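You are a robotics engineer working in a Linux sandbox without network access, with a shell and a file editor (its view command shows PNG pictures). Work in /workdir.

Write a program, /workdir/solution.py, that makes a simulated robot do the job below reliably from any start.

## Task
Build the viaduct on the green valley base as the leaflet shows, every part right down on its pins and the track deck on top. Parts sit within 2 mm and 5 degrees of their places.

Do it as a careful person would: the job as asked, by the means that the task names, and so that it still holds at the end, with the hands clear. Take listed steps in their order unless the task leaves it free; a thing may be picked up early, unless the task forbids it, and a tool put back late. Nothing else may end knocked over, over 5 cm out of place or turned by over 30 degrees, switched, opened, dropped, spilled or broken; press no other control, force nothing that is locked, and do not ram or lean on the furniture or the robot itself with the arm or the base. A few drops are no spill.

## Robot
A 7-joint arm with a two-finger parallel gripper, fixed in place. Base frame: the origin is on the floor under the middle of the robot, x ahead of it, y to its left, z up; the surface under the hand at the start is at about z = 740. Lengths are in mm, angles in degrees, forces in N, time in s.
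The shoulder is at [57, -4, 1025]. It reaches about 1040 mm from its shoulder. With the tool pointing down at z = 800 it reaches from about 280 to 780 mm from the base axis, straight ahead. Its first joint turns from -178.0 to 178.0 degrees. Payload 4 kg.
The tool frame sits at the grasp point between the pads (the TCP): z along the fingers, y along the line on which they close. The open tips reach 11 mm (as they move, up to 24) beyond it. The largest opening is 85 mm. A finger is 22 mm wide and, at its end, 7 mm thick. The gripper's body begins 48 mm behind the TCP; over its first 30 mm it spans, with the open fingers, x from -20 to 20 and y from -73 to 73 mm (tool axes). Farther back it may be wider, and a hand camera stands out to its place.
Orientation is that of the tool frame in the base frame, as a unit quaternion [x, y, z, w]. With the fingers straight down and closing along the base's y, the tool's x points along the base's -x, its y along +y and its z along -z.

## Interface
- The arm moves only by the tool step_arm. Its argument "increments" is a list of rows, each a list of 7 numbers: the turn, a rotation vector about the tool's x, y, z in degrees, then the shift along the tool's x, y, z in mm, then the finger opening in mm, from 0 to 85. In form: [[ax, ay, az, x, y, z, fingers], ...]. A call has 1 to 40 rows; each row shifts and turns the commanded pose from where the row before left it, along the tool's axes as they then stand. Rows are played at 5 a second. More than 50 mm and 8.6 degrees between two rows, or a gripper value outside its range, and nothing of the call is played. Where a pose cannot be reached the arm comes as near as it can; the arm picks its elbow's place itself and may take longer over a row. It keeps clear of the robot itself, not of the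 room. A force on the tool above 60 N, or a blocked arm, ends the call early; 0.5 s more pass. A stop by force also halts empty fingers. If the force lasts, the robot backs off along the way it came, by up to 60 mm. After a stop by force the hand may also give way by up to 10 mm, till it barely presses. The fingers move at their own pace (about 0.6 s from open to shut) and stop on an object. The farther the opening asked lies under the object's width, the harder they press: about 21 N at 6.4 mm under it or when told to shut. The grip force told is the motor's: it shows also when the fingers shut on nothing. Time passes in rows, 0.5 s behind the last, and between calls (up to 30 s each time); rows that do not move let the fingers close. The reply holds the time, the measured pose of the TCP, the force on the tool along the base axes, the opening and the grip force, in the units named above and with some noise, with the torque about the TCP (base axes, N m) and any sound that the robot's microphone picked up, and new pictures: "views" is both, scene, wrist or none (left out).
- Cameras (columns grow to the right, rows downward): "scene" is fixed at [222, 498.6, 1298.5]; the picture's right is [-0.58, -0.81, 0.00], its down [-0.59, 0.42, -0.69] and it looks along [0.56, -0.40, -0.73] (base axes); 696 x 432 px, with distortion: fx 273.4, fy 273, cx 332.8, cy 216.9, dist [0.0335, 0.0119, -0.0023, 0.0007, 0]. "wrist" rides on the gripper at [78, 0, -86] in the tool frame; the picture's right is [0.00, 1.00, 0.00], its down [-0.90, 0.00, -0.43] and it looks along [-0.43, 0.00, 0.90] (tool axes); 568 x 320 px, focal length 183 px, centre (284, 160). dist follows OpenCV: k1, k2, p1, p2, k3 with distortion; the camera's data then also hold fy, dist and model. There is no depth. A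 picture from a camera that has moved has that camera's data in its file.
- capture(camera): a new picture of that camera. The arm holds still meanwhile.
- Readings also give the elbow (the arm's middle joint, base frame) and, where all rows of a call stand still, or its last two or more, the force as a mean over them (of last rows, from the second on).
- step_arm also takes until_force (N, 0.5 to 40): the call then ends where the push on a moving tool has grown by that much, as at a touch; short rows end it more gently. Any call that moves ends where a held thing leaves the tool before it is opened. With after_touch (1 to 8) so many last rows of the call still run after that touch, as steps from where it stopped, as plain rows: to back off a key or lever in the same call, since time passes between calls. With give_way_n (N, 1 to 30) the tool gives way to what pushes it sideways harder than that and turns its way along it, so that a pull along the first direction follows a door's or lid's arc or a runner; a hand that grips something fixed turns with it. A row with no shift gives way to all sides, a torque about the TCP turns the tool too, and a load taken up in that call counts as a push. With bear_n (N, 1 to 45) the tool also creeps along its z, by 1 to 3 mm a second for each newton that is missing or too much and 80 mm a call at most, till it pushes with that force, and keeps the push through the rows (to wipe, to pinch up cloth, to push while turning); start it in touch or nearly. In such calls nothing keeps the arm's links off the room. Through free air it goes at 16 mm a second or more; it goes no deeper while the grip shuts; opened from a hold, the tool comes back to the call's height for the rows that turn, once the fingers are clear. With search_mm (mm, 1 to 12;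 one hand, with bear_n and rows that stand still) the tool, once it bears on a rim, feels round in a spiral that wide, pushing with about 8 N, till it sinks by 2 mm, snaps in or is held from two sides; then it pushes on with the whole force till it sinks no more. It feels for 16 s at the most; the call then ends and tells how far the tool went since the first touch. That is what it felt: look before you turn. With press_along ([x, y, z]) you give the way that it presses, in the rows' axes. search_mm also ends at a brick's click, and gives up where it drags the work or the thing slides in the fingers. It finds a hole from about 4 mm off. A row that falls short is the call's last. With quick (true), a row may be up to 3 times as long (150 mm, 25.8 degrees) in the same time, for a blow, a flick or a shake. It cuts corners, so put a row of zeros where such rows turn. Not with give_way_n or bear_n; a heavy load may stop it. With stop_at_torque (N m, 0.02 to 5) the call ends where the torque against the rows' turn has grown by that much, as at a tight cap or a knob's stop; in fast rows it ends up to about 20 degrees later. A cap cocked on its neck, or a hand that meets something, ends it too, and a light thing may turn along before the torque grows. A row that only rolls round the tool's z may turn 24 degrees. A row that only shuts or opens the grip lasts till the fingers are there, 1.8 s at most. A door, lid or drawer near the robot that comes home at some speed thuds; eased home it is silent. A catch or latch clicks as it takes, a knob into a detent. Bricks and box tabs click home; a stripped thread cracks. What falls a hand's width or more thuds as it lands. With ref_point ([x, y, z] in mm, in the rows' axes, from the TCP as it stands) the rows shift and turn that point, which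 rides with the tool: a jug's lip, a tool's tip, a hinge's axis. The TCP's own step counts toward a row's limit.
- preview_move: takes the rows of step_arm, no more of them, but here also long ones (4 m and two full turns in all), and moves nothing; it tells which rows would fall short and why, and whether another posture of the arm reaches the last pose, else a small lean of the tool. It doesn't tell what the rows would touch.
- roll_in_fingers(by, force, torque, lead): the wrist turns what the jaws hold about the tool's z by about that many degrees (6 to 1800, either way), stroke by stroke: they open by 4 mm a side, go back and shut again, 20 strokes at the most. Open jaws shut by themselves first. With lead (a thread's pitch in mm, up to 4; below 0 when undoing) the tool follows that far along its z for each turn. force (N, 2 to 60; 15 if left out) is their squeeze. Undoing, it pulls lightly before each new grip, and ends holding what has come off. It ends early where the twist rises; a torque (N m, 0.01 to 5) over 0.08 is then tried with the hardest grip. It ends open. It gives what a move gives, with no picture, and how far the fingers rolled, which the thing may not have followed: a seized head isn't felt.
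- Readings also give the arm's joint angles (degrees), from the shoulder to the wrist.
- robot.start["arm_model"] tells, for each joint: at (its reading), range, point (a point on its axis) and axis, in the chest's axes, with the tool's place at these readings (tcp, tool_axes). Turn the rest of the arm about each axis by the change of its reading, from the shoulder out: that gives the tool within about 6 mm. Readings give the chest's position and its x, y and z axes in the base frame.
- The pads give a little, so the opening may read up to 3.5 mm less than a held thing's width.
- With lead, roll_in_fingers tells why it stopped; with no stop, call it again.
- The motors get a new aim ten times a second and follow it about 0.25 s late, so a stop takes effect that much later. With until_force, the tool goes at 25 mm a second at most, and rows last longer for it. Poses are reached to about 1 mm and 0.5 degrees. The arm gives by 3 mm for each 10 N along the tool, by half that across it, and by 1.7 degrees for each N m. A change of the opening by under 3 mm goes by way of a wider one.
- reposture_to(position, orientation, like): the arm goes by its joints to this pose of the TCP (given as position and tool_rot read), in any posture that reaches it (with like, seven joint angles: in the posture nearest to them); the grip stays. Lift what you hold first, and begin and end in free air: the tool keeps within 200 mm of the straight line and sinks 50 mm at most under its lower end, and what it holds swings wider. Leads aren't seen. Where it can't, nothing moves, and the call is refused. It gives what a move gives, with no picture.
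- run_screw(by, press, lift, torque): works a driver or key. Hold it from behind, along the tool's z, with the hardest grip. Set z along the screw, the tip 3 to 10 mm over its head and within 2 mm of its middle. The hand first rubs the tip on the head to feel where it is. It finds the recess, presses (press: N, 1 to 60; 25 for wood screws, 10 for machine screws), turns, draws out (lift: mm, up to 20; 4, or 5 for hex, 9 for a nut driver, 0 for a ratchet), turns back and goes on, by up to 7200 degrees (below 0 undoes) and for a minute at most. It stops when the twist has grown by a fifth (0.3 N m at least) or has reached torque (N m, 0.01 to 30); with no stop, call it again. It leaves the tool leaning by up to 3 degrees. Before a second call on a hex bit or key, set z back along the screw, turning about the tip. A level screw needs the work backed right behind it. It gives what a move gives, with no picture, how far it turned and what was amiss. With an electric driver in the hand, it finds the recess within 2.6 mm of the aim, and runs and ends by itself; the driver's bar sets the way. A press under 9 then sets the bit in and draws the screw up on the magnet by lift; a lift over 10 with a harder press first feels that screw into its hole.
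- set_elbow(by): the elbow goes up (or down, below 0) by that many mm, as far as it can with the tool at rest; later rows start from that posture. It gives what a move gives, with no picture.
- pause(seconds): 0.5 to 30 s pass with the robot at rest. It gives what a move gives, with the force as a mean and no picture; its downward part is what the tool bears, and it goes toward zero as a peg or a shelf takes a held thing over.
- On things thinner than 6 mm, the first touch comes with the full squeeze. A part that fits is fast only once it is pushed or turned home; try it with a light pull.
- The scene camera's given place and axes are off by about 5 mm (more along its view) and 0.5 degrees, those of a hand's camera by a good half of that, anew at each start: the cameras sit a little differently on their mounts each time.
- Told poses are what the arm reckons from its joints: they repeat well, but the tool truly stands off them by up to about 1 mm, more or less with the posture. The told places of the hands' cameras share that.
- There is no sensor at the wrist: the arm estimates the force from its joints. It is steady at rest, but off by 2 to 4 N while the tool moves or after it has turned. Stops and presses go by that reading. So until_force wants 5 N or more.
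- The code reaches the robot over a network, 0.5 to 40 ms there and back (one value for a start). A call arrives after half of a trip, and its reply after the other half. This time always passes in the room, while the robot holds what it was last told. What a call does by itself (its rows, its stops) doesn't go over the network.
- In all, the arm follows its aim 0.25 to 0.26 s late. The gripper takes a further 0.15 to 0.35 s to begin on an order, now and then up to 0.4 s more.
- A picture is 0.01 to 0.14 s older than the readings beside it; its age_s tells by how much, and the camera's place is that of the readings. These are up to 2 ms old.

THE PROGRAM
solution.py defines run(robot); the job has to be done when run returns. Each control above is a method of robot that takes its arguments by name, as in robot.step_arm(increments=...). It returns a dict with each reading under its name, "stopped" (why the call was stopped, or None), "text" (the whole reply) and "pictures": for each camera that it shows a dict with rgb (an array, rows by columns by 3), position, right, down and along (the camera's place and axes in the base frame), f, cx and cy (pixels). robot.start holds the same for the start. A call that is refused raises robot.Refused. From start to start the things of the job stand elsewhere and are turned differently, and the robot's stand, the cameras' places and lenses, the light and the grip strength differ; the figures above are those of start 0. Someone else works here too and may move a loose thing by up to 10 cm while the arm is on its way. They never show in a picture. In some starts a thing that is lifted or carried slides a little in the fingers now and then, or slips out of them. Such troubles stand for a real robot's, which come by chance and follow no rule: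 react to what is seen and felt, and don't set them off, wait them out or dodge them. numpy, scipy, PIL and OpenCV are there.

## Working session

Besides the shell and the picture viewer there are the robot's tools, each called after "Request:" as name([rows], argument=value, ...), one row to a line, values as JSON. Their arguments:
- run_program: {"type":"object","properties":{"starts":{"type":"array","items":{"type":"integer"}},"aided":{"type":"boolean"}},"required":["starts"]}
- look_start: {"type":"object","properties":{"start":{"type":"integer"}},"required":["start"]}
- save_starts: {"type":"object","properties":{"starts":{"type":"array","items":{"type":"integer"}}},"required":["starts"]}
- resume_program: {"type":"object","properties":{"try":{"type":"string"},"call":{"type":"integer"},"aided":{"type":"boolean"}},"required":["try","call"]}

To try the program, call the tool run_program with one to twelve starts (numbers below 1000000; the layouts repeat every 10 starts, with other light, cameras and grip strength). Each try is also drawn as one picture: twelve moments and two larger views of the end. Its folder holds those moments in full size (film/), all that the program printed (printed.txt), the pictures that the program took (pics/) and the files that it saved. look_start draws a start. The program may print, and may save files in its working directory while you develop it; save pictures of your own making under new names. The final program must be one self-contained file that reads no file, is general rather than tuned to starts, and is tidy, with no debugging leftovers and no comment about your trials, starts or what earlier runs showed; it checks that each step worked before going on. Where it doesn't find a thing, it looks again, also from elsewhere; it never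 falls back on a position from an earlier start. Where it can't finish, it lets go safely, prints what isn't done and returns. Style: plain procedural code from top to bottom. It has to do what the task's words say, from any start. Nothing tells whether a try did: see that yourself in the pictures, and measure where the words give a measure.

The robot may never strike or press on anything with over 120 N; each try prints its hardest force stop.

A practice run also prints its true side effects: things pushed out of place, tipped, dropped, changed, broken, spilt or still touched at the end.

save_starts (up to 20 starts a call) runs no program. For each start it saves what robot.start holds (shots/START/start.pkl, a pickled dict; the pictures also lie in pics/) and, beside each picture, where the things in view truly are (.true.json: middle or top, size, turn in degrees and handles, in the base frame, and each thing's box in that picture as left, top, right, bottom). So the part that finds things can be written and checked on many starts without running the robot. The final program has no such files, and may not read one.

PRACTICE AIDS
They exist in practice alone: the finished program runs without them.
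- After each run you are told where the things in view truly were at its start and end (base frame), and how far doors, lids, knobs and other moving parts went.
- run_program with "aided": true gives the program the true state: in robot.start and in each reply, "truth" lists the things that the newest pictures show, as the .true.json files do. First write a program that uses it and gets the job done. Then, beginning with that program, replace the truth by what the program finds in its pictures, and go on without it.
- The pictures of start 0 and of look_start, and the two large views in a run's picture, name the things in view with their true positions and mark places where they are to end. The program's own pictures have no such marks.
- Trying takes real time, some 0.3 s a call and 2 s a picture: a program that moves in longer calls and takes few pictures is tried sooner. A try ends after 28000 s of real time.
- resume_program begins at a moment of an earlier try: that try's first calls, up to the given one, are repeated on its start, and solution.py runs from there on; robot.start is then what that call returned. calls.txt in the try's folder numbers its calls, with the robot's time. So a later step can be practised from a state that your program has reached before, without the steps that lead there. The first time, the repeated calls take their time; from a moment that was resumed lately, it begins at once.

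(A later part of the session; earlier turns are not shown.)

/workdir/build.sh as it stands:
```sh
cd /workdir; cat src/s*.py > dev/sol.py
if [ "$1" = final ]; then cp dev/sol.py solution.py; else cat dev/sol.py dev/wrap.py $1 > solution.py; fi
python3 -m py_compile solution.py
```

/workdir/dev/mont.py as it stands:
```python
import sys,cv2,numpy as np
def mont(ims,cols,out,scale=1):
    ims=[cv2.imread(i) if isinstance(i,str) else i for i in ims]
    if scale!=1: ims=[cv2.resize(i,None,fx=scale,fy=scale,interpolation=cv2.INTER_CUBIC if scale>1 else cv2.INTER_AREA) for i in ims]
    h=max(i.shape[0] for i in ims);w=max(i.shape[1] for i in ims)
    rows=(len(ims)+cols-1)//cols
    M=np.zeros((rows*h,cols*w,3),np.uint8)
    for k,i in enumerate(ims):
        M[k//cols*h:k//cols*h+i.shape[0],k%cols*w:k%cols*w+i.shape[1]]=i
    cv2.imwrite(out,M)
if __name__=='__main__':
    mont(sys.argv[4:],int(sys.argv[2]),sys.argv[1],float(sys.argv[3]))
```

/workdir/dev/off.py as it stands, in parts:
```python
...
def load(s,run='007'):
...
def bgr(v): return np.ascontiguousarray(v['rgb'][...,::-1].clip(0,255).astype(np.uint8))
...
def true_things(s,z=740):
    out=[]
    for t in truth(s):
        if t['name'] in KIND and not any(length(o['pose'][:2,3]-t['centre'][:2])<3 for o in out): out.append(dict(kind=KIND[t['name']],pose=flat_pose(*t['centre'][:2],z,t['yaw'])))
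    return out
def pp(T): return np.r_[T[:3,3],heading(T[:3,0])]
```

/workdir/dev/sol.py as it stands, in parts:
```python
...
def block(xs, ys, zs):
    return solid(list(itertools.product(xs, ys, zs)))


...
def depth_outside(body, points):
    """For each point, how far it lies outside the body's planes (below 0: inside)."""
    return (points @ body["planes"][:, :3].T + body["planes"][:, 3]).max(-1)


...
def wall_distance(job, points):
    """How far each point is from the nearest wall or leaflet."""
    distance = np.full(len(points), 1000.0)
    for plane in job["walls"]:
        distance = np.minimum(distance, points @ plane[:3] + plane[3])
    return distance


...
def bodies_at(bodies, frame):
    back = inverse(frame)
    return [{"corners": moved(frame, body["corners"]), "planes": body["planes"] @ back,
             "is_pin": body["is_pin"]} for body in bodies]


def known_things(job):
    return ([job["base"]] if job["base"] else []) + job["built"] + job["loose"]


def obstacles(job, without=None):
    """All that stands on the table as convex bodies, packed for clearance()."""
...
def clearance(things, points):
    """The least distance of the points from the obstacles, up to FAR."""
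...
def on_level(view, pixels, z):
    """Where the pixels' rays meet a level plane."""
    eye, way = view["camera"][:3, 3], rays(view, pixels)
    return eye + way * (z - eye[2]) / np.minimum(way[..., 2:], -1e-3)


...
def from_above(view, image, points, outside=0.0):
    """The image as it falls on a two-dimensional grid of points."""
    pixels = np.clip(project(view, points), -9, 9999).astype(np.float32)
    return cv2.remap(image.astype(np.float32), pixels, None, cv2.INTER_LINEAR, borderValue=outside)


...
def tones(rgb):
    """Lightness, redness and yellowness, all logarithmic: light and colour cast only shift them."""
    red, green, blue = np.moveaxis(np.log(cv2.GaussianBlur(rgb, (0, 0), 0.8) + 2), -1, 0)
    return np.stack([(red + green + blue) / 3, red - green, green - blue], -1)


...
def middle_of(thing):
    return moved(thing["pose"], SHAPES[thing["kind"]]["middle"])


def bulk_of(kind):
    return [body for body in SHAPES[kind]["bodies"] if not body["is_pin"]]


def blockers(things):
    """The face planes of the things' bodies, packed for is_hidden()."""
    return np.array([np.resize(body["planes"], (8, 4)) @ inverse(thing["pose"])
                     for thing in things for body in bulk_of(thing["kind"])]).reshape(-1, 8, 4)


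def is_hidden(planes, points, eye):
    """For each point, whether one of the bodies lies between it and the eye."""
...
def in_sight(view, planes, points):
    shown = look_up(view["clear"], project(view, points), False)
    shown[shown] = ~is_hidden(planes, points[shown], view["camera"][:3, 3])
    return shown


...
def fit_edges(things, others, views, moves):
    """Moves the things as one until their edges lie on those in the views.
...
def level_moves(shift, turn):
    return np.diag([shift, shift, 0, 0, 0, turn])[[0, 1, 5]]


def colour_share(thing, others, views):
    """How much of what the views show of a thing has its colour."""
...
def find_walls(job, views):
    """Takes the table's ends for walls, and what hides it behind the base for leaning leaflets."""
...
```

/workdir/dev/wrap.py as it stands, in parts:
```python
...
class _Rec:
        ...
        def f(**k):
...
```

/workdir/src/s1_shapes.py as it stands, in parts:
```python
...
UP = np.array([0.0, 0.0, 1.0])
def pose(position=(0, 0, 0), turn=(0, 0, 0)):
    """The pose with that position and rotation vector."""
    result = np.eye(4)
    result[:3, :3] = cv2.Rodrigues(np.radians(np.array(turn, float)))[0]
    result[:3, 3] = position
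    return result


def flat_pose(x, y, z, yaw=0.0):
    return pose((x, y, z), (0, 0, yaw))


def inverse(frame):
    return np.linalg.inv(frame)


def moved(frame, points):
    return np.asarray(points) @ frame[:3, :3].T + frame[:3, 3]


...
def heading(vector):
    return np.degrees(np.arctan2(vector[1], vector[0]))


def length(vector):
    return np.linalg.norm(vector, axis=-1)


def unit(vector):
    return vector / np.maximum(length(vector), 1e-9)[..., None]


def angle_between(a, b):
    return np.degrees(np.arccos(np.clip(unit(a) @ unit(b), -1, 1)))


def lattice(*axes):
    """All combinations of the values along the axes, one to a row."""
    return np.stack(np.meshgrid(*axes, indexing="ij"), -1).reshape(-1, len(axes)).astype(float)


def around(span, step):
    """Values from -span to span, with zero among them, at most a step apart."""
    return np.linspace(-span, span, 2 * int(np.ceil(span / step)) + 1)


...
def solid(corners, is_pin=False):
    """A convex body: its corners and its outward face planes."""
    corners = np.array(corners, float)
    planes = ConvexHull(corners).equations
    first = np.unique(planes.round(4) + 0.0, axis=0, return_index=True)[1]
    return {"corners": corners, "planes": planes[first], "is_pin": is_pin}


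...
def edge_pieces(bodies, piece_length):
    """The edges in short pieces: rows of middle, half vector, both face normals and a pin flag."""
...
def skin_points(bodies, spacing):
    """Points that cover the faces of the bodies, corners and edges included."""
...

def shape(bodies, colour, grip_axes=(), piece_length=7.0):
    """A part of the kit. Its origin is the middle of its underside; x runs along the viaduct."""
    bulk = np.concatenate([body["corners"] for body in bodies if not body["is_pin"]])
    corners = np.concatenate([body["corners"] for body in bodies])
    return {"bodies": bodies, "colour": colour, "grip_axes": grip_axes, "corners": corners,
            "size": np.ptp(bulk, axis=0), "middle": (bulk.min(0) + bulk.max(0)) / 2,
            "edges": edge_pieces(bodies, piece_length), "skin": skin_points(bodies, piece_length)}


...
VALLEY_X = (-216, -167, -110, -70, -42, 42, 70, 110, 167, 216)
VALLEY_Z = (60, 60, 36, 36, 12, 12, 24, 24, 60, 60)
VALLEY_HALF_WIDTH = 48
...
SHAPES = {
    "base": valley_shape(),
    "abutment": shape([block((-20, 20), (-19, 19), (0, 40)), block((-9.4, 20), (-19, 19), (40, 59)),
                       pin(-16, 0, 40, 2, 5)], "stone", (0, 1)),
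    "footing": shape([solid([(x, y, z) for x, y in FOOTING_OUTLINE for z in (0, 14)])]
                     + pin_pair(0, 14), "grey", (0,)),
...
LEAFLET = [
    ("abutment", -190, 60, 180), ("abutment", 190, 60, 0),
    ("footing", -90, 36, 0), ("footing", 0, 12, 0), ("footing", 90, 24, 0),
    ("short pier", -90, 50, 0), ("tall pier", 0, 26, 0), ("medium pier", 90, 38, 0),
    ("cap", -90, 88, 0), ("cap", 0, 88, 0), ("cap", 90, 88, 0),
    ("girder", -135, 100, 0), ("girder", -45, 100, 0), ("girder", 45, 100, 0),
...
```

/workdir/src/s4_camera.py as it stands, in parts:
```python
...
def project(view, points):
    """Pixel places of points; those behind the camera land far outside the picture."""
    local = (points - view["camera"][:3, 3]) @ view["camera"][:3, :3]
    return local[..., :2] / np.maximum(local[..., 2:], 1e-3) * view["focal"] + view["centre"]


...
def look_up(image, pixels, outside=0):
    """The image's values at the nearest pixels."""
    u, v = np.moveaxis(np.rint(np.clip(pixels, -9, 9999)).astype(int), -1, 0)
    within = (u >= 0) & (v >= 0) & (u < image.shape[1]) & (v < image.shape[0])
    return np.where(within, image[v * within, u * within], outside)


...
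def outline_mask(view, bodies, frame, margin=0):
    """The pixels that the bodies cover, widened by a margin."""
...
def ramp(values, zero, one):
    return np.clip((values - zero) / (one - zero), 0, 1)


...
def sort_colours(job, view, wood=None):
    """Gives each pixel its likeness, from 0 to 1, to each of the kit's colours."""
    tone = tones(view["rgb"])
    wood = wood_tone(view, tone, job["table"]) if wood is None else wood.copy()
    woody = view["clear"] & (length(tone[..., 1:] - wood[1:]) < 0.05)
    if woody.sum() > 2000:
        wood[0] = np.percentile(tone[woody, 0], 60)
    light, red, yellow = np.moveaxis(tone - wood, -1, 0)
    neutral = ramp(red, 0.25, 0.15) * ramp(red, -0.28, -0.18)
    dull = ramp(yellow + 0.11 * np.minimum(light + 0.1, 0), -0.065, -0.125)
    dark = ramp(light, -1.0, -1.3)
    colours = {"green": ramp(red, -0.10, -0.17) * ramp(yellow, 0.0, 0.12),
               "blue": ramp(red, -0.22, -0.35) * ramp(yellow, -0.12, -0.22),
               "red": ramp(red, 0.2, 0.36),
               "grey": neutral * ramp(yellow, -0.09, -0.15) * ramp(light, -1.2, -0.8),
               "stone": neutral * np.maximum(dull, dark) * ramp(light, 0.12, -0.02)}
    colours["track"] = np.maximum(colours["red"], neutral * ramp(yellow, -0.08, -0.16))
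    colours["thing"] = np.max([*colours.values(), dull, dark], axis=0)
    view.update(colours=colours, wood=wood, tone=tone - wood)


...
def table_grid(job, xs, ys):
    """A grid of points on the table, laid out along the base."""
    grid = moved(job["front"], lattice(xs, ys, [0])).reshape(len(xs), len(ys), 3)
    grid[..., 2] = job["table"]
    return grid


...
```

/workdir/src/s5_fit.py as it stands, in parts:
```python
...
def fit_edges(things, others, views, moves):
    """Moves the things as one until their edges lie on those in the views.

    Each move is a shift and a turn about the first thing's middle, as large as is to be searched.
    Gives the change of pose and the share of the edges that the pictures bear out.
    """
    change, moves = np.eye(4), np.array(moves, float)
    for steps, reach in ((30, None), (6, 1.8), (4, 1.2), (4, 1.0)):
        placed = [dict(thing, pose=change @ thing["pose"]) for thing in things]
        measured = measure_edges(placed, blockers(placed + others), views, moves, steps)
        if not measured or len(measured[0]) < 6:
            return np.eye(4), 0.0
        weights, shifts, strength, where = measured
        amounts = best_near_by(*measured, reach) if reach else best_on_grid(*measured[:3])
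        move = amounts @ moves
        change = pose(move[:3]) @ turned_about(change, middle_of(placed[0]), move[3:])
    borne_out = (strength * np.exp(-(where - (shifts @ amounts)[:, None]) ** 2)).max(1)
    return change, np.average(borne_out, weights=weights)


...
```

```bash
cd /workdir && python3 - <<'EOF'
import re
p='src/s1_shapes.py';s=open(p).read()
s=s.replace('''def shape(bodies, colour, grip_axes=(), piece_length=7.0):
    """A part of the kit. Its origin is the middle of its underside; x runs along the viaduct."""
    bulk = np.concatenate([body["corners"] for body in bodies if not body["is_pin"]])
    corners = np.concatenate([body["corners"] for body in bodies])
    return {"bodies": bodies, "colour": colour, "grip_axes": grip_axes, "corners": corners,
            "size": np.ptp(bulk, axis=0), "middle": (bulk.min(0) + bulk.max(0)) / 2,
            "edges": edge_pieces(bodies, piece_length), "skin": skin_points(bodies, piece_length)}
''','''def resting_poses(corners, middle):
    """The ways in which a body can lie on the plane z = 0, the upright one first."""
    planes = solid(corners)["planes"]
    rests = []
    for plane in planes[np.argsort(planes[:, 2])]:
        height = -plane[:3] @ middle - plane[3]
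        margin = -np.sort(planes[:, :3] @ (middle + height * plane[:3]) + planes[:, 3])[-2]
        if margin > 0.085 * height:
            axis = unit(np.cross(UP, plane[:3]) + (1e-6, 0, 0))
            rests.append(pose((0, 0, height), axis * angle_between(plane[:3], -UP)) @ pose(-middle))
    return rests


def shape(bodies, colour, grip_axes=(), piece_length=7.0):
    """A part of the kit. Its origin is the middle of its underside; x runs along the viaduct."""
    bulk = np.concatenate([body["corners"] for body in bodies if not body["is_pin"]])
    corners = np.concatenate([body["corners"] for body in bodies])
    middle = (bulk.min(0) + bulk.max(0)) / 2
    return {"bodies": bodies, "colour": colour, "grip_axes": grip_axes, "corners": corners,
            "size": np.ptp(bulk, axis=0), "middle": middle, "rests": resting_poses(corners, middle),
            "edges": edge_pieces(bodies, piece_length), "skin": skin_points(bodies, piece_length)}
''')
open(p,'w').write(s)
p='src/s4_camera.py';s=open(p).read()
s=s.replace('''    colours["track"] = np.maximum(colours["red"], neutral * ramp(yellow, -0.08, -0.16))
    colours["thing"] = np.max([*colours.values(), dull, dark], axis=0)
    view.update(colours=colours, wood=wood, tone=tone - wood)
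''','''    colours["track"] = np.maximum(colours["red"], ramp(red, -0.3, -0.2) * np.maximum(dull, dark))
    colours["part"] = np.maximum(colours["track"], colours["grey"])
    colours["thing"] = np.max([*colours.values(), dull, dark], axis=0)
    colours["not table"] = np.maximum(colours["thing"], ramp(light, -0.4, -0.6))
    view["colours"] = {name: cv2.morphologyEx(image, cv2.MORPH_CLOSE, np.ones((4, 4)))
                       for name, image in colours.items()}
    view["wood"] = wood
''').replace("np.ones((4, 4))","np.ones((5, 5))")
open(p,'w').write(s)
EOF
cat > src/s7_find.py <<'EOF'
# ---------------------------------------------------------------- finding the parts

CELL = 3.0


def missing_kinds(job):
    kinds = [kind for kind, *_ in LEAFLET]
    for thing in job["built"] + job["loose"]:
        kinds.remove(thing["kind"])
    return kinds


def place_base(job, views):
    """Fits the base to the views, whichever way round it stands."""
    fits = []
    for yaw in (0, 180):
        base = {"kind": "base", "pose": job["front"] @ flat_pose(0, 0, 0, yaw)}
        base["pose"][2, 3] = job["table"]
        for moves in (level_moves(20, 3), level_moves(3, 0.5)):
            change, share, _ = fit_edges([base], [], views, moves)
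            base["pose"] = change @ base["pose"]
        fits.append((share, yaw, base))
    share, yaw, base = max(fits)
    if share > 0.4:
        job.update(base=base, front=base["pose"] @ flat_pose(0, 0, 0, yaw))
        find_walls(job, views)
    return share > 0.4


def ground_height(job, points):
    """The height of the table or the base under each point."""
    x, y, _ = np.moveaxis(moved(inverse(job["base"]["pose"]), points), -1, 0)
    return job["table"] + np.interp(x, VALLEY_X, VALLEY_Z, 0, 0) * (np.abs(y) < VALLEY_HALF_WIDTH)


def unexplained(job, view):
    """The pixels that show neither the hand nor a known part."""
    bodies = [body for thing in job["built"] + job["loose"]
              for body in bodies_at(bulk_of(thing["kind"]), thing["pose"])]
    return view["clear"] & ~outline_mask(view, bodies, np.eye(4), 2)


def patches(job, views, colour):
    """Groups of points just above the ground where all views show something unknown."""
    grid = table_grid(job, np.arange(-520, 520, CELL), np.arange(-540, 120, CELL))
    grid[..., 2] = ground_height(job, grid) + 7
    points = grid.reshape(-1, 3)
    base = blockers([job["base"]])
    filled, empty = np.zeros((2, len(points)))
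    looks = []
    for view in views:
        pixels = project(view, points)
        weight = look_up(unexplained(job, view), pixels) * ramp(
            length(points - view["camera"][:3, 3]), 700, 350)
        likeness = look_up(view["colours"][colour], pixels)
        filled += weight * likeness
        looks.append(weight * (1 - likeness))
    likely = (filled > 1.5) & (wall_distance(job, points) > 8)
    for view, look in zip(views, looks):
        empty[likely] += look[likely] * ~is_hidden(base, points[likely], view["camera"][:3, 3])
    solid_cells = (likely & (empty < 0.22 * filled)).reshape(grid.shape[:2])
    labels, count = ndimage.label(ndimage.binary_opening(solid_cells, np.ones((3, 3))))
    return [grid[labels == label] for label in range(1, count + 1)]


def outline_scores(views, evidence, kind, frame, shifts):
    """For each shift of a pose, how much evidence the part's outline covers."""
    scores = np.zeros(len(shifts))
    middle = moved(frame, SHAPES[kind]["middle"])
    for view, image in zip(views, evidence):
        mask = outline_mask(view, bulk_of(kind), frame).astype(np.uint8)
        u, v, width, height = cv2.boundingRect(mask)
        if width:
            sums = cv2.matchTemplate(image[v:v + height + 60, u:u + width + 60],
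                                     np.float32(mask[v:v + height, u:u + width]), cv2.TM_CCORR)
            scores += look_up(sums, project(view, middle + shifts) - project(view, middle) + 30)
    return scores


def lying_guesses(job, kind, patch, rest):
    """Poses of a part that rests on a patch: two fans of turns, one for each way round."""
    centre = patch.mean(0)
    long_axes = [heading(np.linalg.eigh(np.cov(points[:, :2].T))[1][:, 1])
                 for points in (patch, moved(rest, SHAPES[kind]["corners"]))]
    step = min(10, np.degrees(12 / SHAPES[kind]["size"].max()))
    return [[flat_pose(*centre[:2], ground_height(job, centre), long_axes[0] - long_axes[1] + yaw) @ rest
             for yaw in way + step * np.arange(-9, 9)] for way in (0, 180)]


def fit_patch(job, views, patch, kind, any_way_up):
    """The part of this kind that explains a patch best, with its merits, or None."""
    shape, others = SHAPES[kind], known_things(job)
    evidence = [np.pad((2 * view["colours"][shape["colour"]] - 1) * view["unexplained"], 30)
                for view in views]
    shifts = lattice(around(18, 2), around(18, 2), [0])
    fits = []
    for rest in shape["rests"] if any_way_up else shape["rests"][:1]:
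        for frames in lying_guesses(job, kind, patch, rest):
            scores = np.array([outline_scores(views, evidence, kind, frame, shifts) for frame in frames])
            turn, shift = np.unravel_index(scores.argmax(), scores.shape)
            thing = {"kind": kind, "pose": pose(shifts[shift]) @ frames[turn]}
            moves = level_moves(4, np.degrees(9 / shape["size"].max()))
            change, share, amount = fit_edges([thing], others, views, moves)
            thing["pose"] = change @ thing["pose"]
            covered = outline_scores(views, evidence, kind, thing["pose"], np.zeros((1, 3)))[0]
            thing["merit"] = covered + 15 * amount * (share - 0.4)
            thing["trust"] = share * colour_share(thing, others, views)
            thing["dbg"] = (scores.max(), covered, share, amount)
            fits.append(thing)
    return max(fits, key=lambda thing: thing["merit"])


def name_patch(job, views, patch, any_way_up):
    """The missing part that a patch shows, or None."""
    centre, planes = patch.mean(0), blockers([job["base"]])
    views = sorted((view for view in views if in_sight(view, planes, patch[::7]).mean() > 0.5),
                   key=lambda view: length(view["camera"][:3, 3] - centre))[:6]
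    span = 2 * length(patch - centre).max()
    fits = []
    for kind in sorted(set(missing_kinds(job))) if views else ():
        shape = SHAPES[kind]
        likeness = np.mean([look_up(view["colours"][shape["colour"]], project(view, patch)) for view in views])
        if likeness > 0.3 and 0.3 < span / length(shape["size"]) < 2.2:
            fits.append(fit_patch(job, views, patch, kind, any_way_up))
    job["dbg"] = fits
    return max(fits, key=lambda thing: thing["merit"], default=None)


EOF
bash build.sh; cd dev; cat > t5.py <<'EOF'
from off import *
print({k:[r[2,:3].round(1).tolist() for r in v['rests']] for k,v in SHAPES.items()})
for s in map(int,sys.argv[1:]):
    job,views,v0=load(s);t0=time.time();place_base(job,views);T=true_things(s)
    P=patches(job,views,'part');print(s,len(P),time.time()-t0)
    for v in views: v['unexplained']=unexplained(job,v)
    for p in P:
        t0=time.time();r=name_patch(job,views,p,False);c=p.mean(0);t=min(T,key=lambda t:length(t['pose'][:2,3]-c[:2]));d=length(t['pose'][:2,3]-c[:2])
        print(c[:2].round(),len(p),t['kind'] if d<20 else '--',r and (pp(r['pose'])-pp(t['pose']))[[0,1,3]].round(1) if d<20 else '',[(f['kind'],int(f['merit']),round(float(f['trust']),2),round(float(f['dbg'][2]),2)) for f in sorted(job['dbg'],key=lambda f:-f['merit'])[:2]],round(time.time()-t0,1))
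EOF
python3 t5.py 4 7
```

```text
{'base': [[0.0, 0.0, 1.0], [1.0, 0.0, 0.0], [0.0, -1.0, 0.0], [0.0, 1.0, 0.0], [-1.0, 0.0, 0.0]], 'abutment': [[0.0, 0.0, 1.0], [1.0, 0.0, 0.0], [0.0, 1.0, 0.0], [0.0, -1.0, 0.0], [-1.0, 0.0, 0.0], [0.0, 0.0, -1.0]], 'footing': [[0.0, 0.0, 1.0], [1.0, 0.0, 0.0], [-1.0, 0.0, 0.0], [0.6, 0.0, -0.8], [-0.6, 0.0, -0.8]], 'short pier': [[0.0, 0.0, 1.0], [1.0, 0.0, 0.0], [0.0, -1.0, 0.0], [0.0, 1.0, 0.0], [-1.0, 0.0, 0.0]], 'medium pier': [[0.0, 0.0, 1.0], [1.0, 0.0, 0.0], [0.0, -1.0, 0.0], [0.0, 1.0, 0.0], [-1.0, 0.0, 0.0]], 'tall pier': [[0.0, 0.0, 1.0], [1.0, 0.0, 0.0], [0.0, -1.0, 0.0], [0.0, 1.0, 0.0], [-1.0, 0.0, 0.0]], 'cap': [[0.0, 0.0, 1.0], [1.0, 0.0, 0.0], [0.0, -1.0, 0.0], [0.0, 1.0, 0.0], [-1.0, 0.0, 0.0], [0.7, 0.0, -0.7], [-0.7, 0.0, -0.7]], 'girder': [[0.0, 0.0, 1.0], [1.0, 0.0, 0.0], [0.0, 1.0, 0.0], [0.0, -1.0, 0.0], [-1.0, 0.0, 0.0], [0.0, 0.0, -1.0]], 'deck': [[0.0, 0.0, 1.0], [0.0, 0.0, -1.0]]}Traceback (most recent call last):
  File "/workdir/dev/t5.py", line 4, in <module>
    job,views,v0=load(s);t0=time.time();place_base(job,views);T=true_things(s)
                                        ~~~~~~~~~~^^^^^^^^^^^
  File "/workdir/dev/sol.py", line 1039, in place_base
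    change, share, _ = fit_edges([base], [], views, moves)
    ^^^^^^^^^^^^^^^^
ValueError: not enough values to unpack (expected 3, got 2)
```

```bash
cd /workdir && python3 - <<'EOF'
p='src/s1_shapes.py';s=open(p).read()
s=s.replace("margin > 0.085 * height","margin > 0.06 * height")
open(p,'w').write(s)
p='src/s5_fit.py';s=open(p).read()
s=s.replace("return np.eye(4), 0.0\n","return np.eye(4), 0.0, 0.0\n").replace("return change, np.average(borne_out, weights=weights)","return change, np.average(borne_out, weights=weights), weights.sum()")
s=s.replace("Gives the change of pose and the share of the edges that the pictures bear out.","Gives the change of pose, the share of the edges that the pictures bear out, and their amount.")
open(p,'w').write(s)
EOF
bash build.sh; cd dev; python3 t5.py 4 7 | tail -n +2
```

```text
4 22 1.4619026184082031
[493. 559.] 22 --  [('cap', -353, 0.13, 0.4), ('short pier', -832, 0.04, 0.22)] 0.2
[570. 531.] 125 --  [('short pier', 331, 0.26, 0.36), ('medium pier', -96, 0.16, 0.3)] 0.9
[691. 478.] 2406 --  [('deck', 9762, 0.07, 0.08)] 0.5
[190. 344.] 973 --  [('deck', 9352, 0.17, 0.19)] 0.4
[437. 358.] 110 cap [ -0.1   1.2 179.8] [('cap', 834, 0.71, 0.76), ('footing', 212, 0.24, 0.33)] 0.6
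[620. 323.] 108 abutment [0.2 0.8 0.6] [('abutment', 10078, 0.56, 0.63), ('tall pier', 6545, 0.29, 0.31)] 1.2
[712. 309.] 118 cap [-0.4  0.9  0. ] [('cap', 2399, 0.72, 0.74), ('footing', 200, 0.18, 0.25)] 1.1
[478. 104.] 1194 deck [  0.6   1.1 180.1] [('deck', 29178, 0.51, 0.57)] 0.8
[556. 247.] 176 footing [-0.2  1.6  0.3] [('footing', 4488, 0.65, 0.74), ('cap', 2762, 0.32, 0.35)] 1.7
[401. 232.] 261 girder [0.6 1.2 0.3] [('girder', 5386, 0.72, 0.73)] 0.2
[656. 133.] 119 medium pier [  6.   -3.1 -22.7] [('short pier', 4239, 0.32, 0.32), ('medium pier', 4126, 0.29, 0.34)] 1.2
[592.  79.] 162 footing [  0.4   1.2 179.9] [('footing', 4697, 0.75, 0.77), ('cap', 2965, 0.33, 0.33)] 1.6
[651.  52.] 288 girder [ 0.2  1.3 -0.4] [('girder', 9576, 0.69, 0.7)] 0.5
[195.  47.] 18 --  [('short pier', 554, 0.35, 0.35)] 0.1
[373.  36.] 118 cap [-0.   0.6  0.1] [('cap', 3719, 0.71, 0.73), ('footing', 1273, 0.22, 0.29)] 1.3
[ 190. -142.] 511 --  [('deck', 7750, 0.18, 0.19)] 0.3
[605. -59.] 169 footing [  -0.3    1.7 -179.9] [('footing', 5697, 0.73, 0.75), ('cap', 3674, 0.34, 0.34)] 1.0
[421. -72.] 55 short pier [   0.3    1.  -180. ] [('short pier', 2724, 0.63, 0.7), ('medium pier', 972, 0.21, 0.35)] 0.7
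[321. -96.] 66 tall pier [  0.6   0.8 179. ] [('tall pier', 2851, 0.61, 0.7), ('medium pier', 2282, 0.41, 0.47)] 0.5
[ 562. -139.] 246 girder [0.5 1.9 0.2] [('girder', 7530, 0.61, 0.62)] 0.2
[ 387. -199.] 235 abutment [ 0.6  1.  -0.2] [('abutment', 11510, 0.55, 0.56), ('tall pier', 7481, 0.31, 0.32)] 0.7
[ 521. -214.] 258 girder [  1.1   1.7 180. ] [('girder', 3926, 0.59, 0.59)] 0.1
7 21 1.5702922344207764
[540. 499.] 53 --  [('cap', -836, 0.13, 0.43), ('short pier', -1087, 0.08, 0.26)] 0.9
[619. 476.] 133 --  [('short pier', 686, 0.39, 0.51), ('medium pier', 240, 0.25, 0.42)] 0.9
[740. 427.] 2412 --  [('deck', 12535, 0.07, 0.08)] 0.5
[239. 252.] 1009 --  [('deck', 6485, 0.07, 0.1)] 0.3
[794. 291.] 148 abutment [-0.9  0.6  0.3] [('abutment', 6914, 0.71, 0.75), ('tall pier', 4968, 0.34, 0.35)] 0.8
[629. 287.] 163 footing [  -1.1    0.7 -179.4] [('footing', 3267, 0.71, 0.81), ('cap', 2087, 0.38, 0.41)] 1.5
[428. 227.] 178 footing [  -1.     0.2 -180.2] [('footing', 2915, 0.67, 0.82), ('short pier', 1898, 0.18, 0.25)] 1.0
[720. 227.] 300 girder [-0.2  1.5  0.4] [('girder', 7069, 0.76, 0.77)] 0.4
[440. 161.] 157 footing [-0.8  0.6 -0. ] [('footing', 2966, 0.72, 0.8), ('cap', 1909, 0.36, 0.37)] 0.8
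[563. -27.] 1193 deck [-0.1  1.1 -0.3] [('deck', 41577, 0.67, 0.7)] 0.8
[662.  98.] 229 girder [ -0.4   0.9 180.5] [('girder', 8309, 0.76, 0.79)] 0.3
[463.  15.] 173 abutment [0.1 0.4 0.4] [('abutment', 8363, 0.69, 0.73), ('tall pier', 5079, 0.32, 0.33)] 1.0
[662.  -2.] 114 cap [-0.2  1.  -0.4] [('cap', 3778, 0.81, 0.82), ('footing', 1030, 0.21, 0.29)] 1.3
[678. -82.] 266 girder [-0.4  1.1  0.6] [('girder', 10255, 0.87, 0.87)] 0.3
[ 508. -117.] 118 cap [0.6 0.4 0.6] [('cap', 4175, 0.8, 0.8), ('footing', 1527, 0.26, 0.32)] 1.6
[ 422. -115.] 49 tall pier [0.5 0.6 0.3] [('tall pier', 3767, 0.69, 0.77), ('medium pier', 2949, 0.48, 0.53)] 0.8
[ 240. -230.] 405 --  [('deck', 6910, 0.08, 0.08), ('abutment', 3957, 0.12, 0.12)] 0.5
[ 413. -210.] 243 girder [ 0.6  1.  -0.1] [('girder', 6419, 0.77, 0.77)] 0.3
[ 639. -204.] 90 medium pier [-0.   1.3  0.1] [('medium pier', 4748, 0.69, 0.72), ('short pier', 4094, 0.54, 0.55)] 1.1
[ 765. -248.] 161 cap [-12.5  11.6  37.9] [('short pier', 620, 0.21, 0.29), ('cap', 291, 0.63, 0.72)] 0.4
[ 539. -294.] 93 short pier [-0.1  0.7  1.1] [('short pier', 2073, 0.7, 0.73), ('tall pier', 1712, 0.25, 0.33)] 0.4
```

```bash
cd /workdir && python3 - <<'EOF'
p='src/s7_find.py';s=open(p).read()
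i=s.index('def lying_guesses')
s=s[:i]+'''def lying_guesses(job, kind, patch, rests):
    """Poses of a part that rests on a patch: a fan of turns for each way up and each way round."""
    shape, centre = SHAPES[kind], patch.mean(0)
    step = min(10, np.degrees(12 / shape["size"].max()))
    place = flat_pose(*centre[:2], ground_height(job, centre), long_axis(patch))
    return [[place @ flat_pose(0, 0, 0, yaw - long_axis(moved(rest, shape["corners"]))) @ rest
             for yaw in way + step * np.arange(-9, 9)]
            for rest in rests for way in (0, 180 + step / 2)]


def long_axis(points):
    return heading(np.linalg.eigh(np.cov(points[:, :2].T))[1][:, 1])


def fit_patch(job, views, patch, kind, any_way_up):
    """The part of this kind that explains a patch best, with its merit and the trust in it."""
    shape, others = SHAPES[kind], known_things(job)
    evidence = [np.pad((2 * view["colours"][shape["colour"]] - 1) * view["telling"], 30)
                for view in views]
    shifts = lattice(around(20, 2), around(20, 2), [0])
    fans = lying_guesses(job, kind, patch, shape["rests"] if any_way_up else shape["rests"][:1])
    scores = np.array([[outline_scores(views, evidence, kind, frame, shifts) for frame in fan]
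                       for fan in fans])
    fits = []
    for fan, table in zip(fans, scores):
        for turn in (table.max(1).argmax() + np.array([-2, 0, 2])) % len(fan):
            if table[turn].max() >= scores.max() - 0.4 * abs(scores.max()):
                thing = {"kind": kind, "pose": pose(shifts[table[turn].argmax()]) @ fan[turn]}
                moves = level_moves(6, np.degrees(9 / shape["size"].max()))
                change, share, amount = fit_edges([thing], others, views, moves)
                thing["pose"] = change @ thing["pose"]
                covered = outline_scores(views, evidence, kind, thing["pose"], np.zeros((1, 3)))
                thing["merit"] = covered[0] + 30 * amount * (share - 0.4)
                thing["trust"] = share * colour_share(thing, others, views)
                fits.append(thing)
    return max(fits, key=lambda thing: thing["merit"])


def name_patch(job, views, patch, any_way_up):
    """The missing parts that a patch may show, the likeliest first."""
    centre, planes = patch.mean(0), blockers([job["base"]])
    views = sorted((view for view in views if in_sight(view, planes, patch[::7]).mean() > 0.5),
                   key=lambda view: length(view["camera"][:3, 3] - centre))[:6]
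    span = 2 * length(patch - centre).max()
    fits = []
    for kind in sorted(set(missing_kinds(job))) if views else ():
        shape = SHAPES[kind]
        likeness = np.mean([look_up(view["colours"][shape["colour"]], project(view, patch))
                            for view in views])
        if likeness > 0.3 and 0.3 < span / length(shape["size"]) < 2.6:
            fits.append(fit_patch(job, views, patch, kind, any_way_up))
    return sorted(fits, key=lambda thing: -thing["merit"])


def overlaps_known(job, thing):
    skin = moved(thing["pose"], SHAPES[thing["kind"]]["skin"])
    return any(depth_outside(body, skin).min() < -2.5 or length(middle_of(other) - middle_of(thing)) < 10
               for other in job["built"] + job["loose"]
               for body in bodies_at(bulk_of(other["kind"]), other["pose"]))


def find_parts(job, views, any_way_up):
    """Adds the missing parts that the views show to the loose ones."""
    while missing_kinds(job):
        for view in views:
            pixels = np.stack(np.indices(view["clear"].shape)[::-1], -1)
            ground = on_level(view, pixels.reshape(-1, 2), job["table"])
            before_wall = (wall_distance(job, ground) < 4).reshape(view["clear"].shape)
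            view["telling"] = np.float32(unexplained(job, view) * np.where(before_wall, 0.2, 1))
        named = [name_patch(job, views, patch, any_way_up) for patch in patches(job, views, "part")]
        count = len(job["loose"])
        for thing in sorted((fits[0] for fits in named if fits), key=lambda thing: -thing["trust"]):
            if (thing["trust"] > LEAST_TRUST and thing["kind"] in missing_kinds(job)
                    and not overlaps_known(job, thing)):
                job["loose"].append(thing)
        job.setdefault("dbg", []).append(named)
        if len(job["loose"]) == count:
            break


def map_clutter(job, views):
    """Covers whatever else lies on the table with low blocks that the hand keeps out of."""
    tile = 12.0
    job["clutter"] = []
    known = obstacles(job)
    cells = np.concatenate([np.zeros((0, 3)), *patches(job, views, "not table")])
    tiles = np.unique(np.floor(moved(inverse(job["front"]), cells)[:, :2] / tile), axis=0) * tile
    strips = []
    for x, y in tiles:
        centre = moved(job["front"], [(x + tile / 2, y + tile / 2, 7)])
        if clearance(known, centre) > 20 and wall_distance(job, centre)[0] > 30:
            if strips and strips[-1][0] == x and strips[-1][2] >= y - tile:
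                strips[-1][2] = y + tile
            else:
                strips.append([x, y, y + tile])
    job["clutter"] = bodies_at([block((x, x + tile), ys, (0, 30)) for x, *ys in strips], job["front"])


'''
s=s.replace("CELL = 3.0\n","CELL = 3.0\nLEAST_TRUST = 0.42\n")
open(p,'w').write(s)
EOF
bash build.sh; cd dev; cat > t5.py <<'EOF'
from off import *
def topmap(job,views):
    g=table_grid(job,np.arange(-540,400,2.),np.arange(-560,140,2.));acc=0;W=0
    for v in views:
        w=from_above(v,v['clear'],g)/length(g-v['camera'][:3,3])**8;acc=acc+w[...,None]*from_above(v,v['rgb'],g);W=W+w
    im=np.ascontiguousarray((acc/(W[...,None]+1e-40)).astype(np.uint8)[...,::-1].transpose(1,0,2))
    def dr(b,c):
        q=(moved(inverse(job['front']),b['corners'])[:,:2]+(540,560))/2;cv2.polylines(im,[cv2.convexHull(q.round().astype(np.int32))],True,c)
    for b in job['clutter']: dr(b,(255,0,0))
    for t in known_things(job):
        for b in bodies_at(bulk_of(t['kind']),t['pose']): dr(b,(0,255,255))
    return im[::-1]
if __name__=='__main__':
  for s in map(int,sys.argv[1:]):
    job,views,v0=load(s);t0=time.time();place_base(job,views);T=true_things(s)
    find_parts(job,views,False);t1=time.time();map_clutter(job,views)
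    bad=[]
    for f in job['loose']:
        t=min(T,key=lambda t:length(t['pose'][:2,3]-f['pose'][:2,3]));e=pp(f['pose'])-pp(t['pose']);m=360 if f['kind']=='abutment' else 180
        if t['kind']!=f['kind'] or length(e[:2])>2.7 or abs((e[3]+m/2)%m-m/2)>2: bad.append((f['kind'],t['kind'],e,f['trust']))
    n=[f for f in job['dbg'][0] if f]
    print(s,missing_kinds(job),bad,'rounds',len(job['dbg']),'trust',np.sort([f['trust'] for f in job['loose']])[:3],'rej',np.sort([f[0]['trust'] for f in n if not any(f[0] is l for l in job['loose'])])[-2:],'ratio',max(f[1]['merit']/f[0]['merit'] for f in n if len(f)>1 and any(f[0] is l for l in job['loose'])).round(2),round(t1-t0),round(time.time()-t1,1),len(job['clutter']),(job['walls']@job['front'])[:,3].round())
    cv2.imwrite(f'../tmp/map{s}.png',topmap(job,views));job.pop('dbg');job.pop('robot')
    pickle.dump(job,open(f'../tmp/job{s}.pkl','wb'))
EOF
export OMP_NUM_THREADS=1 OPENBLAS_NUM_THREADS=1; python3 t5.py 0 1 2 3 4 & python3 t5.py 5 6 7 8 19; wait; python3 mont.py ../tmp/a.png 3 1 ../tmp/map{0,1,2,3,4,5,6,7,8}.png
```

```text
0 [] [] rounds 1 trust [0.64 0.67 0.73] rej [0.2 0.4] ratio 0.8 28 0.5 83 [335.  95.]
1 ['abutment'] [('short pier', 'short pier', array([ -6.06,   7.47,  -0.59, -94.03]), np.float64(0.4476727004318141))] rounds 2 trust [0.45 0.61 0.62] rej [0.37 0.38] ratio 0.83 29 0.6 89 [335.  87.]
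2 ['abutment'] [] rounds 3 trust [0.57 0.6  0.61] rej [0.35 0.38] ratio 0.8 42 0.6 88 [335.  69.]
3 [] [] rounds 1 trust [0.65 0.69 0.69] rej [0.25 0.35] ratio 0.76 41 0.4 85 [335.  63.]
4 ['medium pier'] [] rounds 2 trust [0.51 0.55 0.56] rej [0.34 0.38] ratio 0.66 34 0.5 88 [335.  57.]
5 ['abutment'] [] rounds 2 trust [0.66 0.68 0.7 ] rej [0.19 0.4 ] ratio 0.83 34 0.5 92 [335.  91.]
6 ['abutment'] [] rounds 2 trust [0.67 0.67 0.69] rej [0.19 0.38] ratio 0.68 34 0.5 87 [337.  72.]
7 [] [] rounds 2 trust [0.63 0.67 0.67] rej [0.2 0.4] ratio 0.79 36 0.5 83 [335.  70.]
8 [] [] rounds 1 trust [0.55 0.61 0.66] rej [0.19 0.39] ratio 0.7 40 0.5 84 [335.  70.]
19 ['abutment'] [] rounds 2 trust [0.53 0.59 0.59] rej [0.29 0.41] ratio 0.74 37 0.5 94 [335. 100.]
```

View /workdir/tmp/a.png

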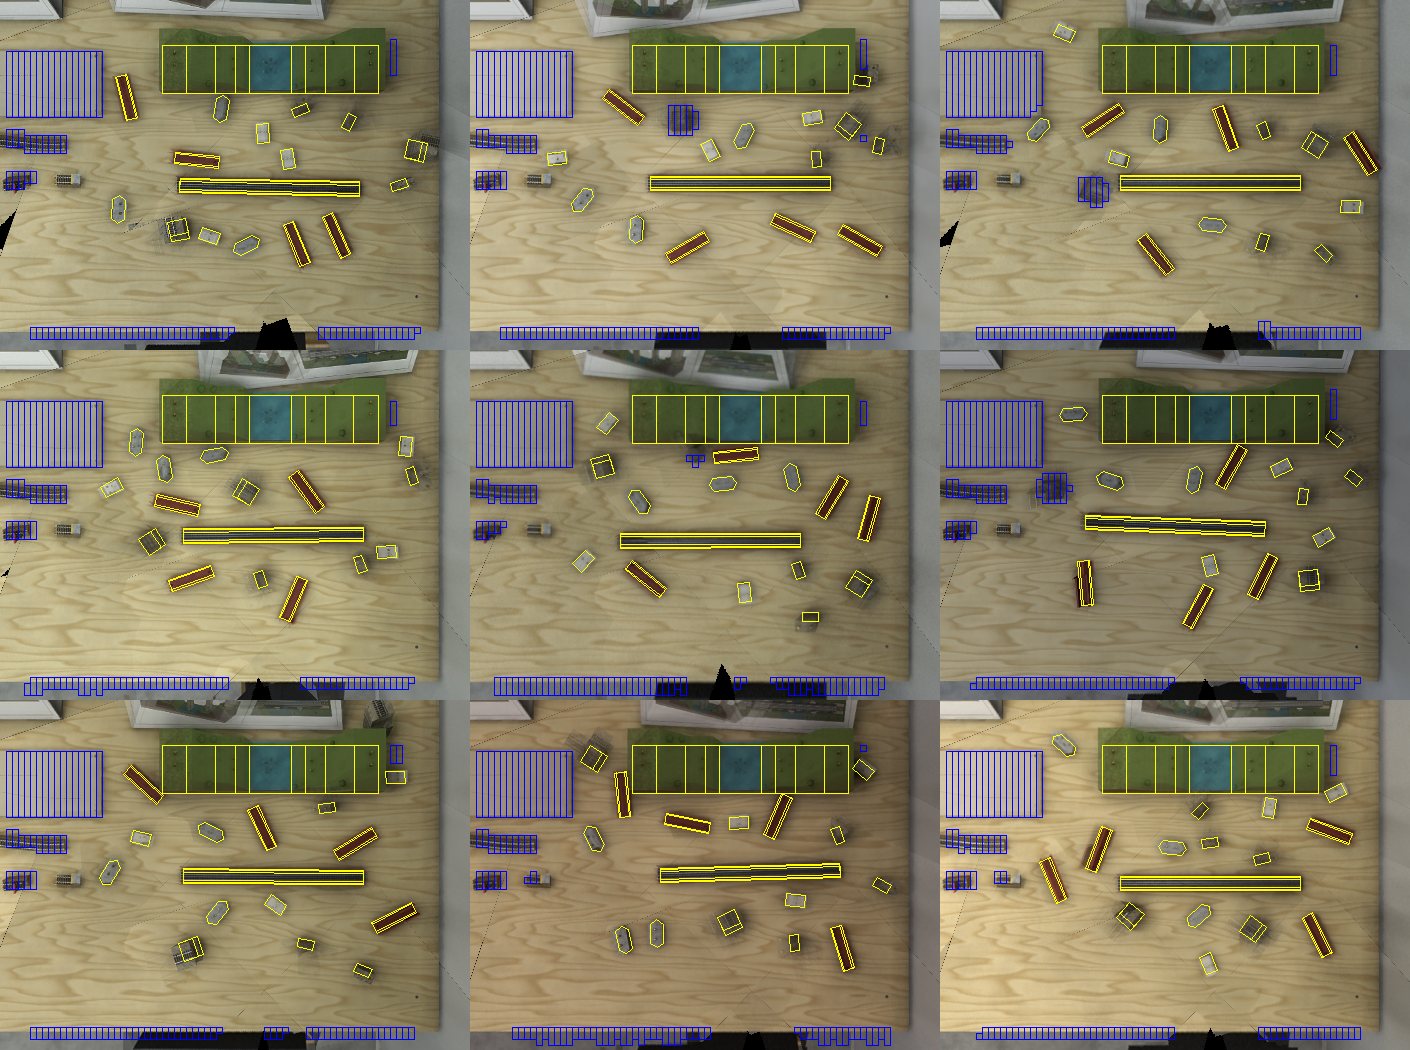

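```bash
cd /workdir/dev && cat >> off.py <<'EOF'
def crop(im,v,p,sc=1,r=45):
    c=(project(v,np.array(p,float))*sc).round().astype(int).clip(-999,9999);return cv2.getRectSubPix(im,(2*r*sc,2*r*sc),(float(c[0]),float(c[1])))
def gray(x): return np.repeat((x*255).astype(np.uint8)[...,None],3,2)
EOF
cat > t6.py <<'EOF'
from off import *
ims=[]
for s,kind,near in ((4,'medium pier',(650,134)),(1,'short pier',(700,-200)),(6,'abutment',(810,-270)),(19,'abutment',(810,-270))):
    job,views,v0=load(s);t=min([t for t in true_things(s) if t['kind']==kind],key=lambda t:length(t['pose'][:2,3]-near));p=middle_of(t);print(pp(t['pose']))
    vs=sorted([v for v in views if look_up(v['clear'],project(v,p))],key=lambda v:length(v['camera'][:3,3]-p))[:4];print(len(vs))
    for v in (vs*4)[:4]: ims+=[crop(bgr(v),v,p),crop(gray(v['colours']['stone']),v,p)]
mont(ims,8,'../tmp/a.png',2)
EOF
python3 t6.py
```

```text
[650. 134. 740. -62.]
4
[ 703. -209.  740.   86.]
4
[ 795. -266.  740.   22.]
3
[ 447. -140.  740.  167.]
4
```

View /workdir/tmp/a.png

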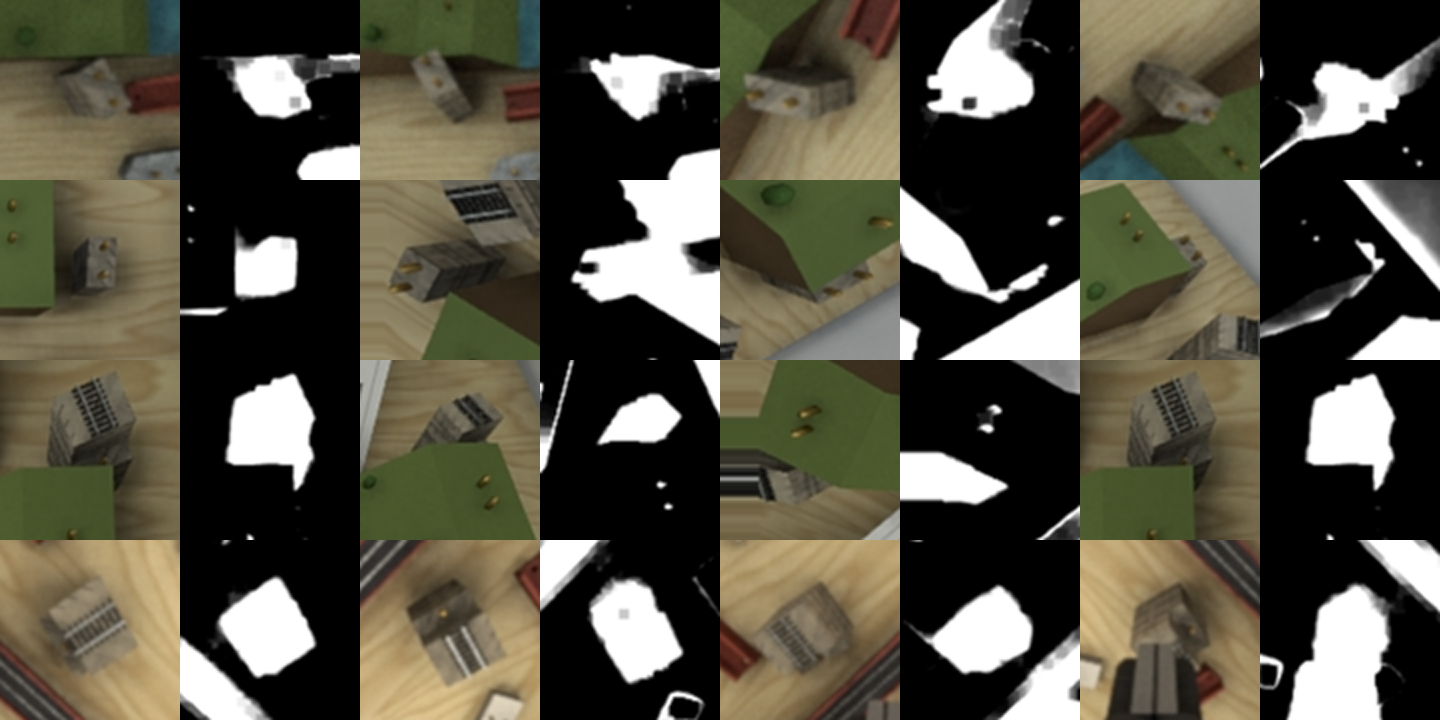

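```bash
cd /workdir/dev && cat > t7.py <<'EOF'
from off import *
A={'stone':[],'near':[],'side':[],'grey':[]}
for s in [0,1,2,3,4,5,6,7,8,19]:
    job,views,v0=load(s);job=pickle.load(open(f'../tmp/job{s}.pkl','rb'));T=true_things(s,job['table'])
    for v in views:
        t=tones(v['rgb'])-v['wood'];M=lambda L,m:outline_mask(v,[b for x in L for b in bodies_at(bulk_of(x['kind']),x['pose'])],np.eye(4),m)
        er=lambda m:ndimage.binary_erosion(m,iterations=2)
        for c in ('stone','grey'):
            A[c].append(t[er(M([x for x in T if SHAPES[x['kind']]['colour']==c and not is_hidden(blockers([job['base']]),x['pose'][None,:3,3],v['camera'][:3,3])[0]],0))&v['clear']])
        B=M([job['base']],0);pix=np.stack(np.indices(B.shape)[::-1],-1);g=moved(inverse(job['front']),on_level(v,pix,740));ok=(abs(g[...,0])<325)&(g[...,1]<50)&(g[...,1]>-480)&v['clear']
        A['near'].append(t[M(T+[job['base']],10)&~M(T+[job['base']],3)&ok])
        A['side'].append(t[er(B&(v['colours']['green']+v['colours']['blue']<.1))&~M(T,4)&v['clear']])
ims=[]
for a,b,ra,rb in ((0,2,(-2.4,.6),(-.45,.25)),(0,1,(-2.4,.6),(-.25,.35)),(1,2,(-.25,.35),(-.45,.25))):
    H=[np.histogram2d(*np.concatenate(A[k])[:,[b,a]].T,bins=140,range=(rb,ra))[0] for k in ('side','near','stone')]
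    im=np.stack([np.sqrt(h/np.percentile(h,99.7)).clip(0,1)*255 for h in H],-1).astype(np.uint8)[::-1];im=cv2.resize(im,None,fx=3,fy=3)
    for x in np.arange(-3,3,.5 if a==0 else .1): u=int((x-ra[0])/(ra[1]-ra[0])*420);cv2.line(im,(u,0),(u,420),(70,70,70));cv2.putText(im,f'{x:.1f}',(u,415),0,.35,(255,255,255))
    for x in np.arange(-1,1,.1): u=420-int((x-rb[0])/(rb[1]-rb[0])*420);cv2.line(im,(0,u),(420,u),(70,70,70));cv2.putText(im,f'{x:.1f}',(0,u),0,.35,(255,255,255))
    ims.append(im)
mont(ims,3,'../tmp/a.png');pickle.dump({k:np.concatenate(v)[::5] for k,v in A.items()},open('../tmp/cols.pkl','wb'))
EOF
python3 t7.py
```

```text
(no output)
```

View /workdir/tmp/a.png

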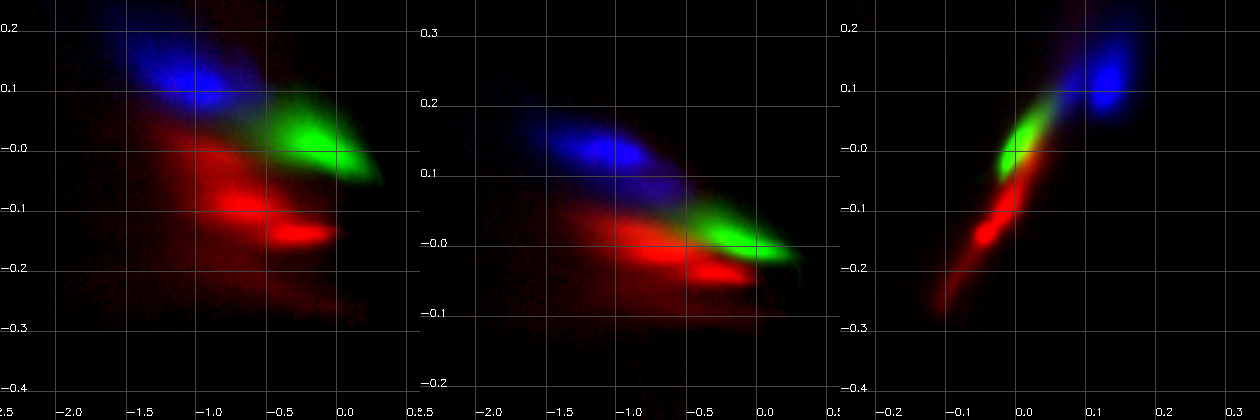

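```bash
cd /workdir/dev && cat > t8.py <<'EOF'
from off import *
from scipy.optimize import minimize
A=pickle.load(open('../tmp/cols.pkl','rb'))
S=A['stone'][abs(A['stone'][:,1])<.15][::3];N=A['near'][::8];B=A['side'][::3]
f=lambda p,X:X[:,2]+p[0]*X[:,1]+p[1]*np.clip(X[:,0],p[3],p[4])-p[2]
sg=lambda x:1/(1+np.exp(np.clip(-x/.012,-50,50)))
c=lambda p:sg(f(p,S)).mean()+2*sg(-f(p,N)).mean()+.4*sg(-f(p,B)).mean()
for p0 in ([.5,.15,-.1,-1.2,0],[1,.2,-.1,-.8,.2]):
    r=minimize(c,p0,method='Nelder-Mead');p=r.x;print(p.round(3).tolist(),r.fun,(f(p,S)>0).mean(),(f(p,N)<0).mean(),(f(p,B)<0).mean())
for p in ([0,.11,-.106,-9,-.1],[1,.2,-.12,-.9,.2]): print(c(p),(f(p,S)>0).mean(),(f(p,N)<0).mean(),(f(p,B)<0).mean())
EOF
python3 t8.py
```

```text
[1.214, 0.275, -0.149, -1.242, 0.004] 0.06617075899049693 0.040962044344231494 0.006511765576439248 0.0016899292733304125
[1.207, 0.273, -0.149, -1.242, 0.317] 0.06614646130845295 0.04091506952273581 0.006511765576439248 0.0016899292733304125
0.1533811 0.13209319804584743 7.399733609590054e-05 0.00018776991925893472
0.09089923 0.06722096956031567 0.0029105618864387547 0.00018776991925893472
```

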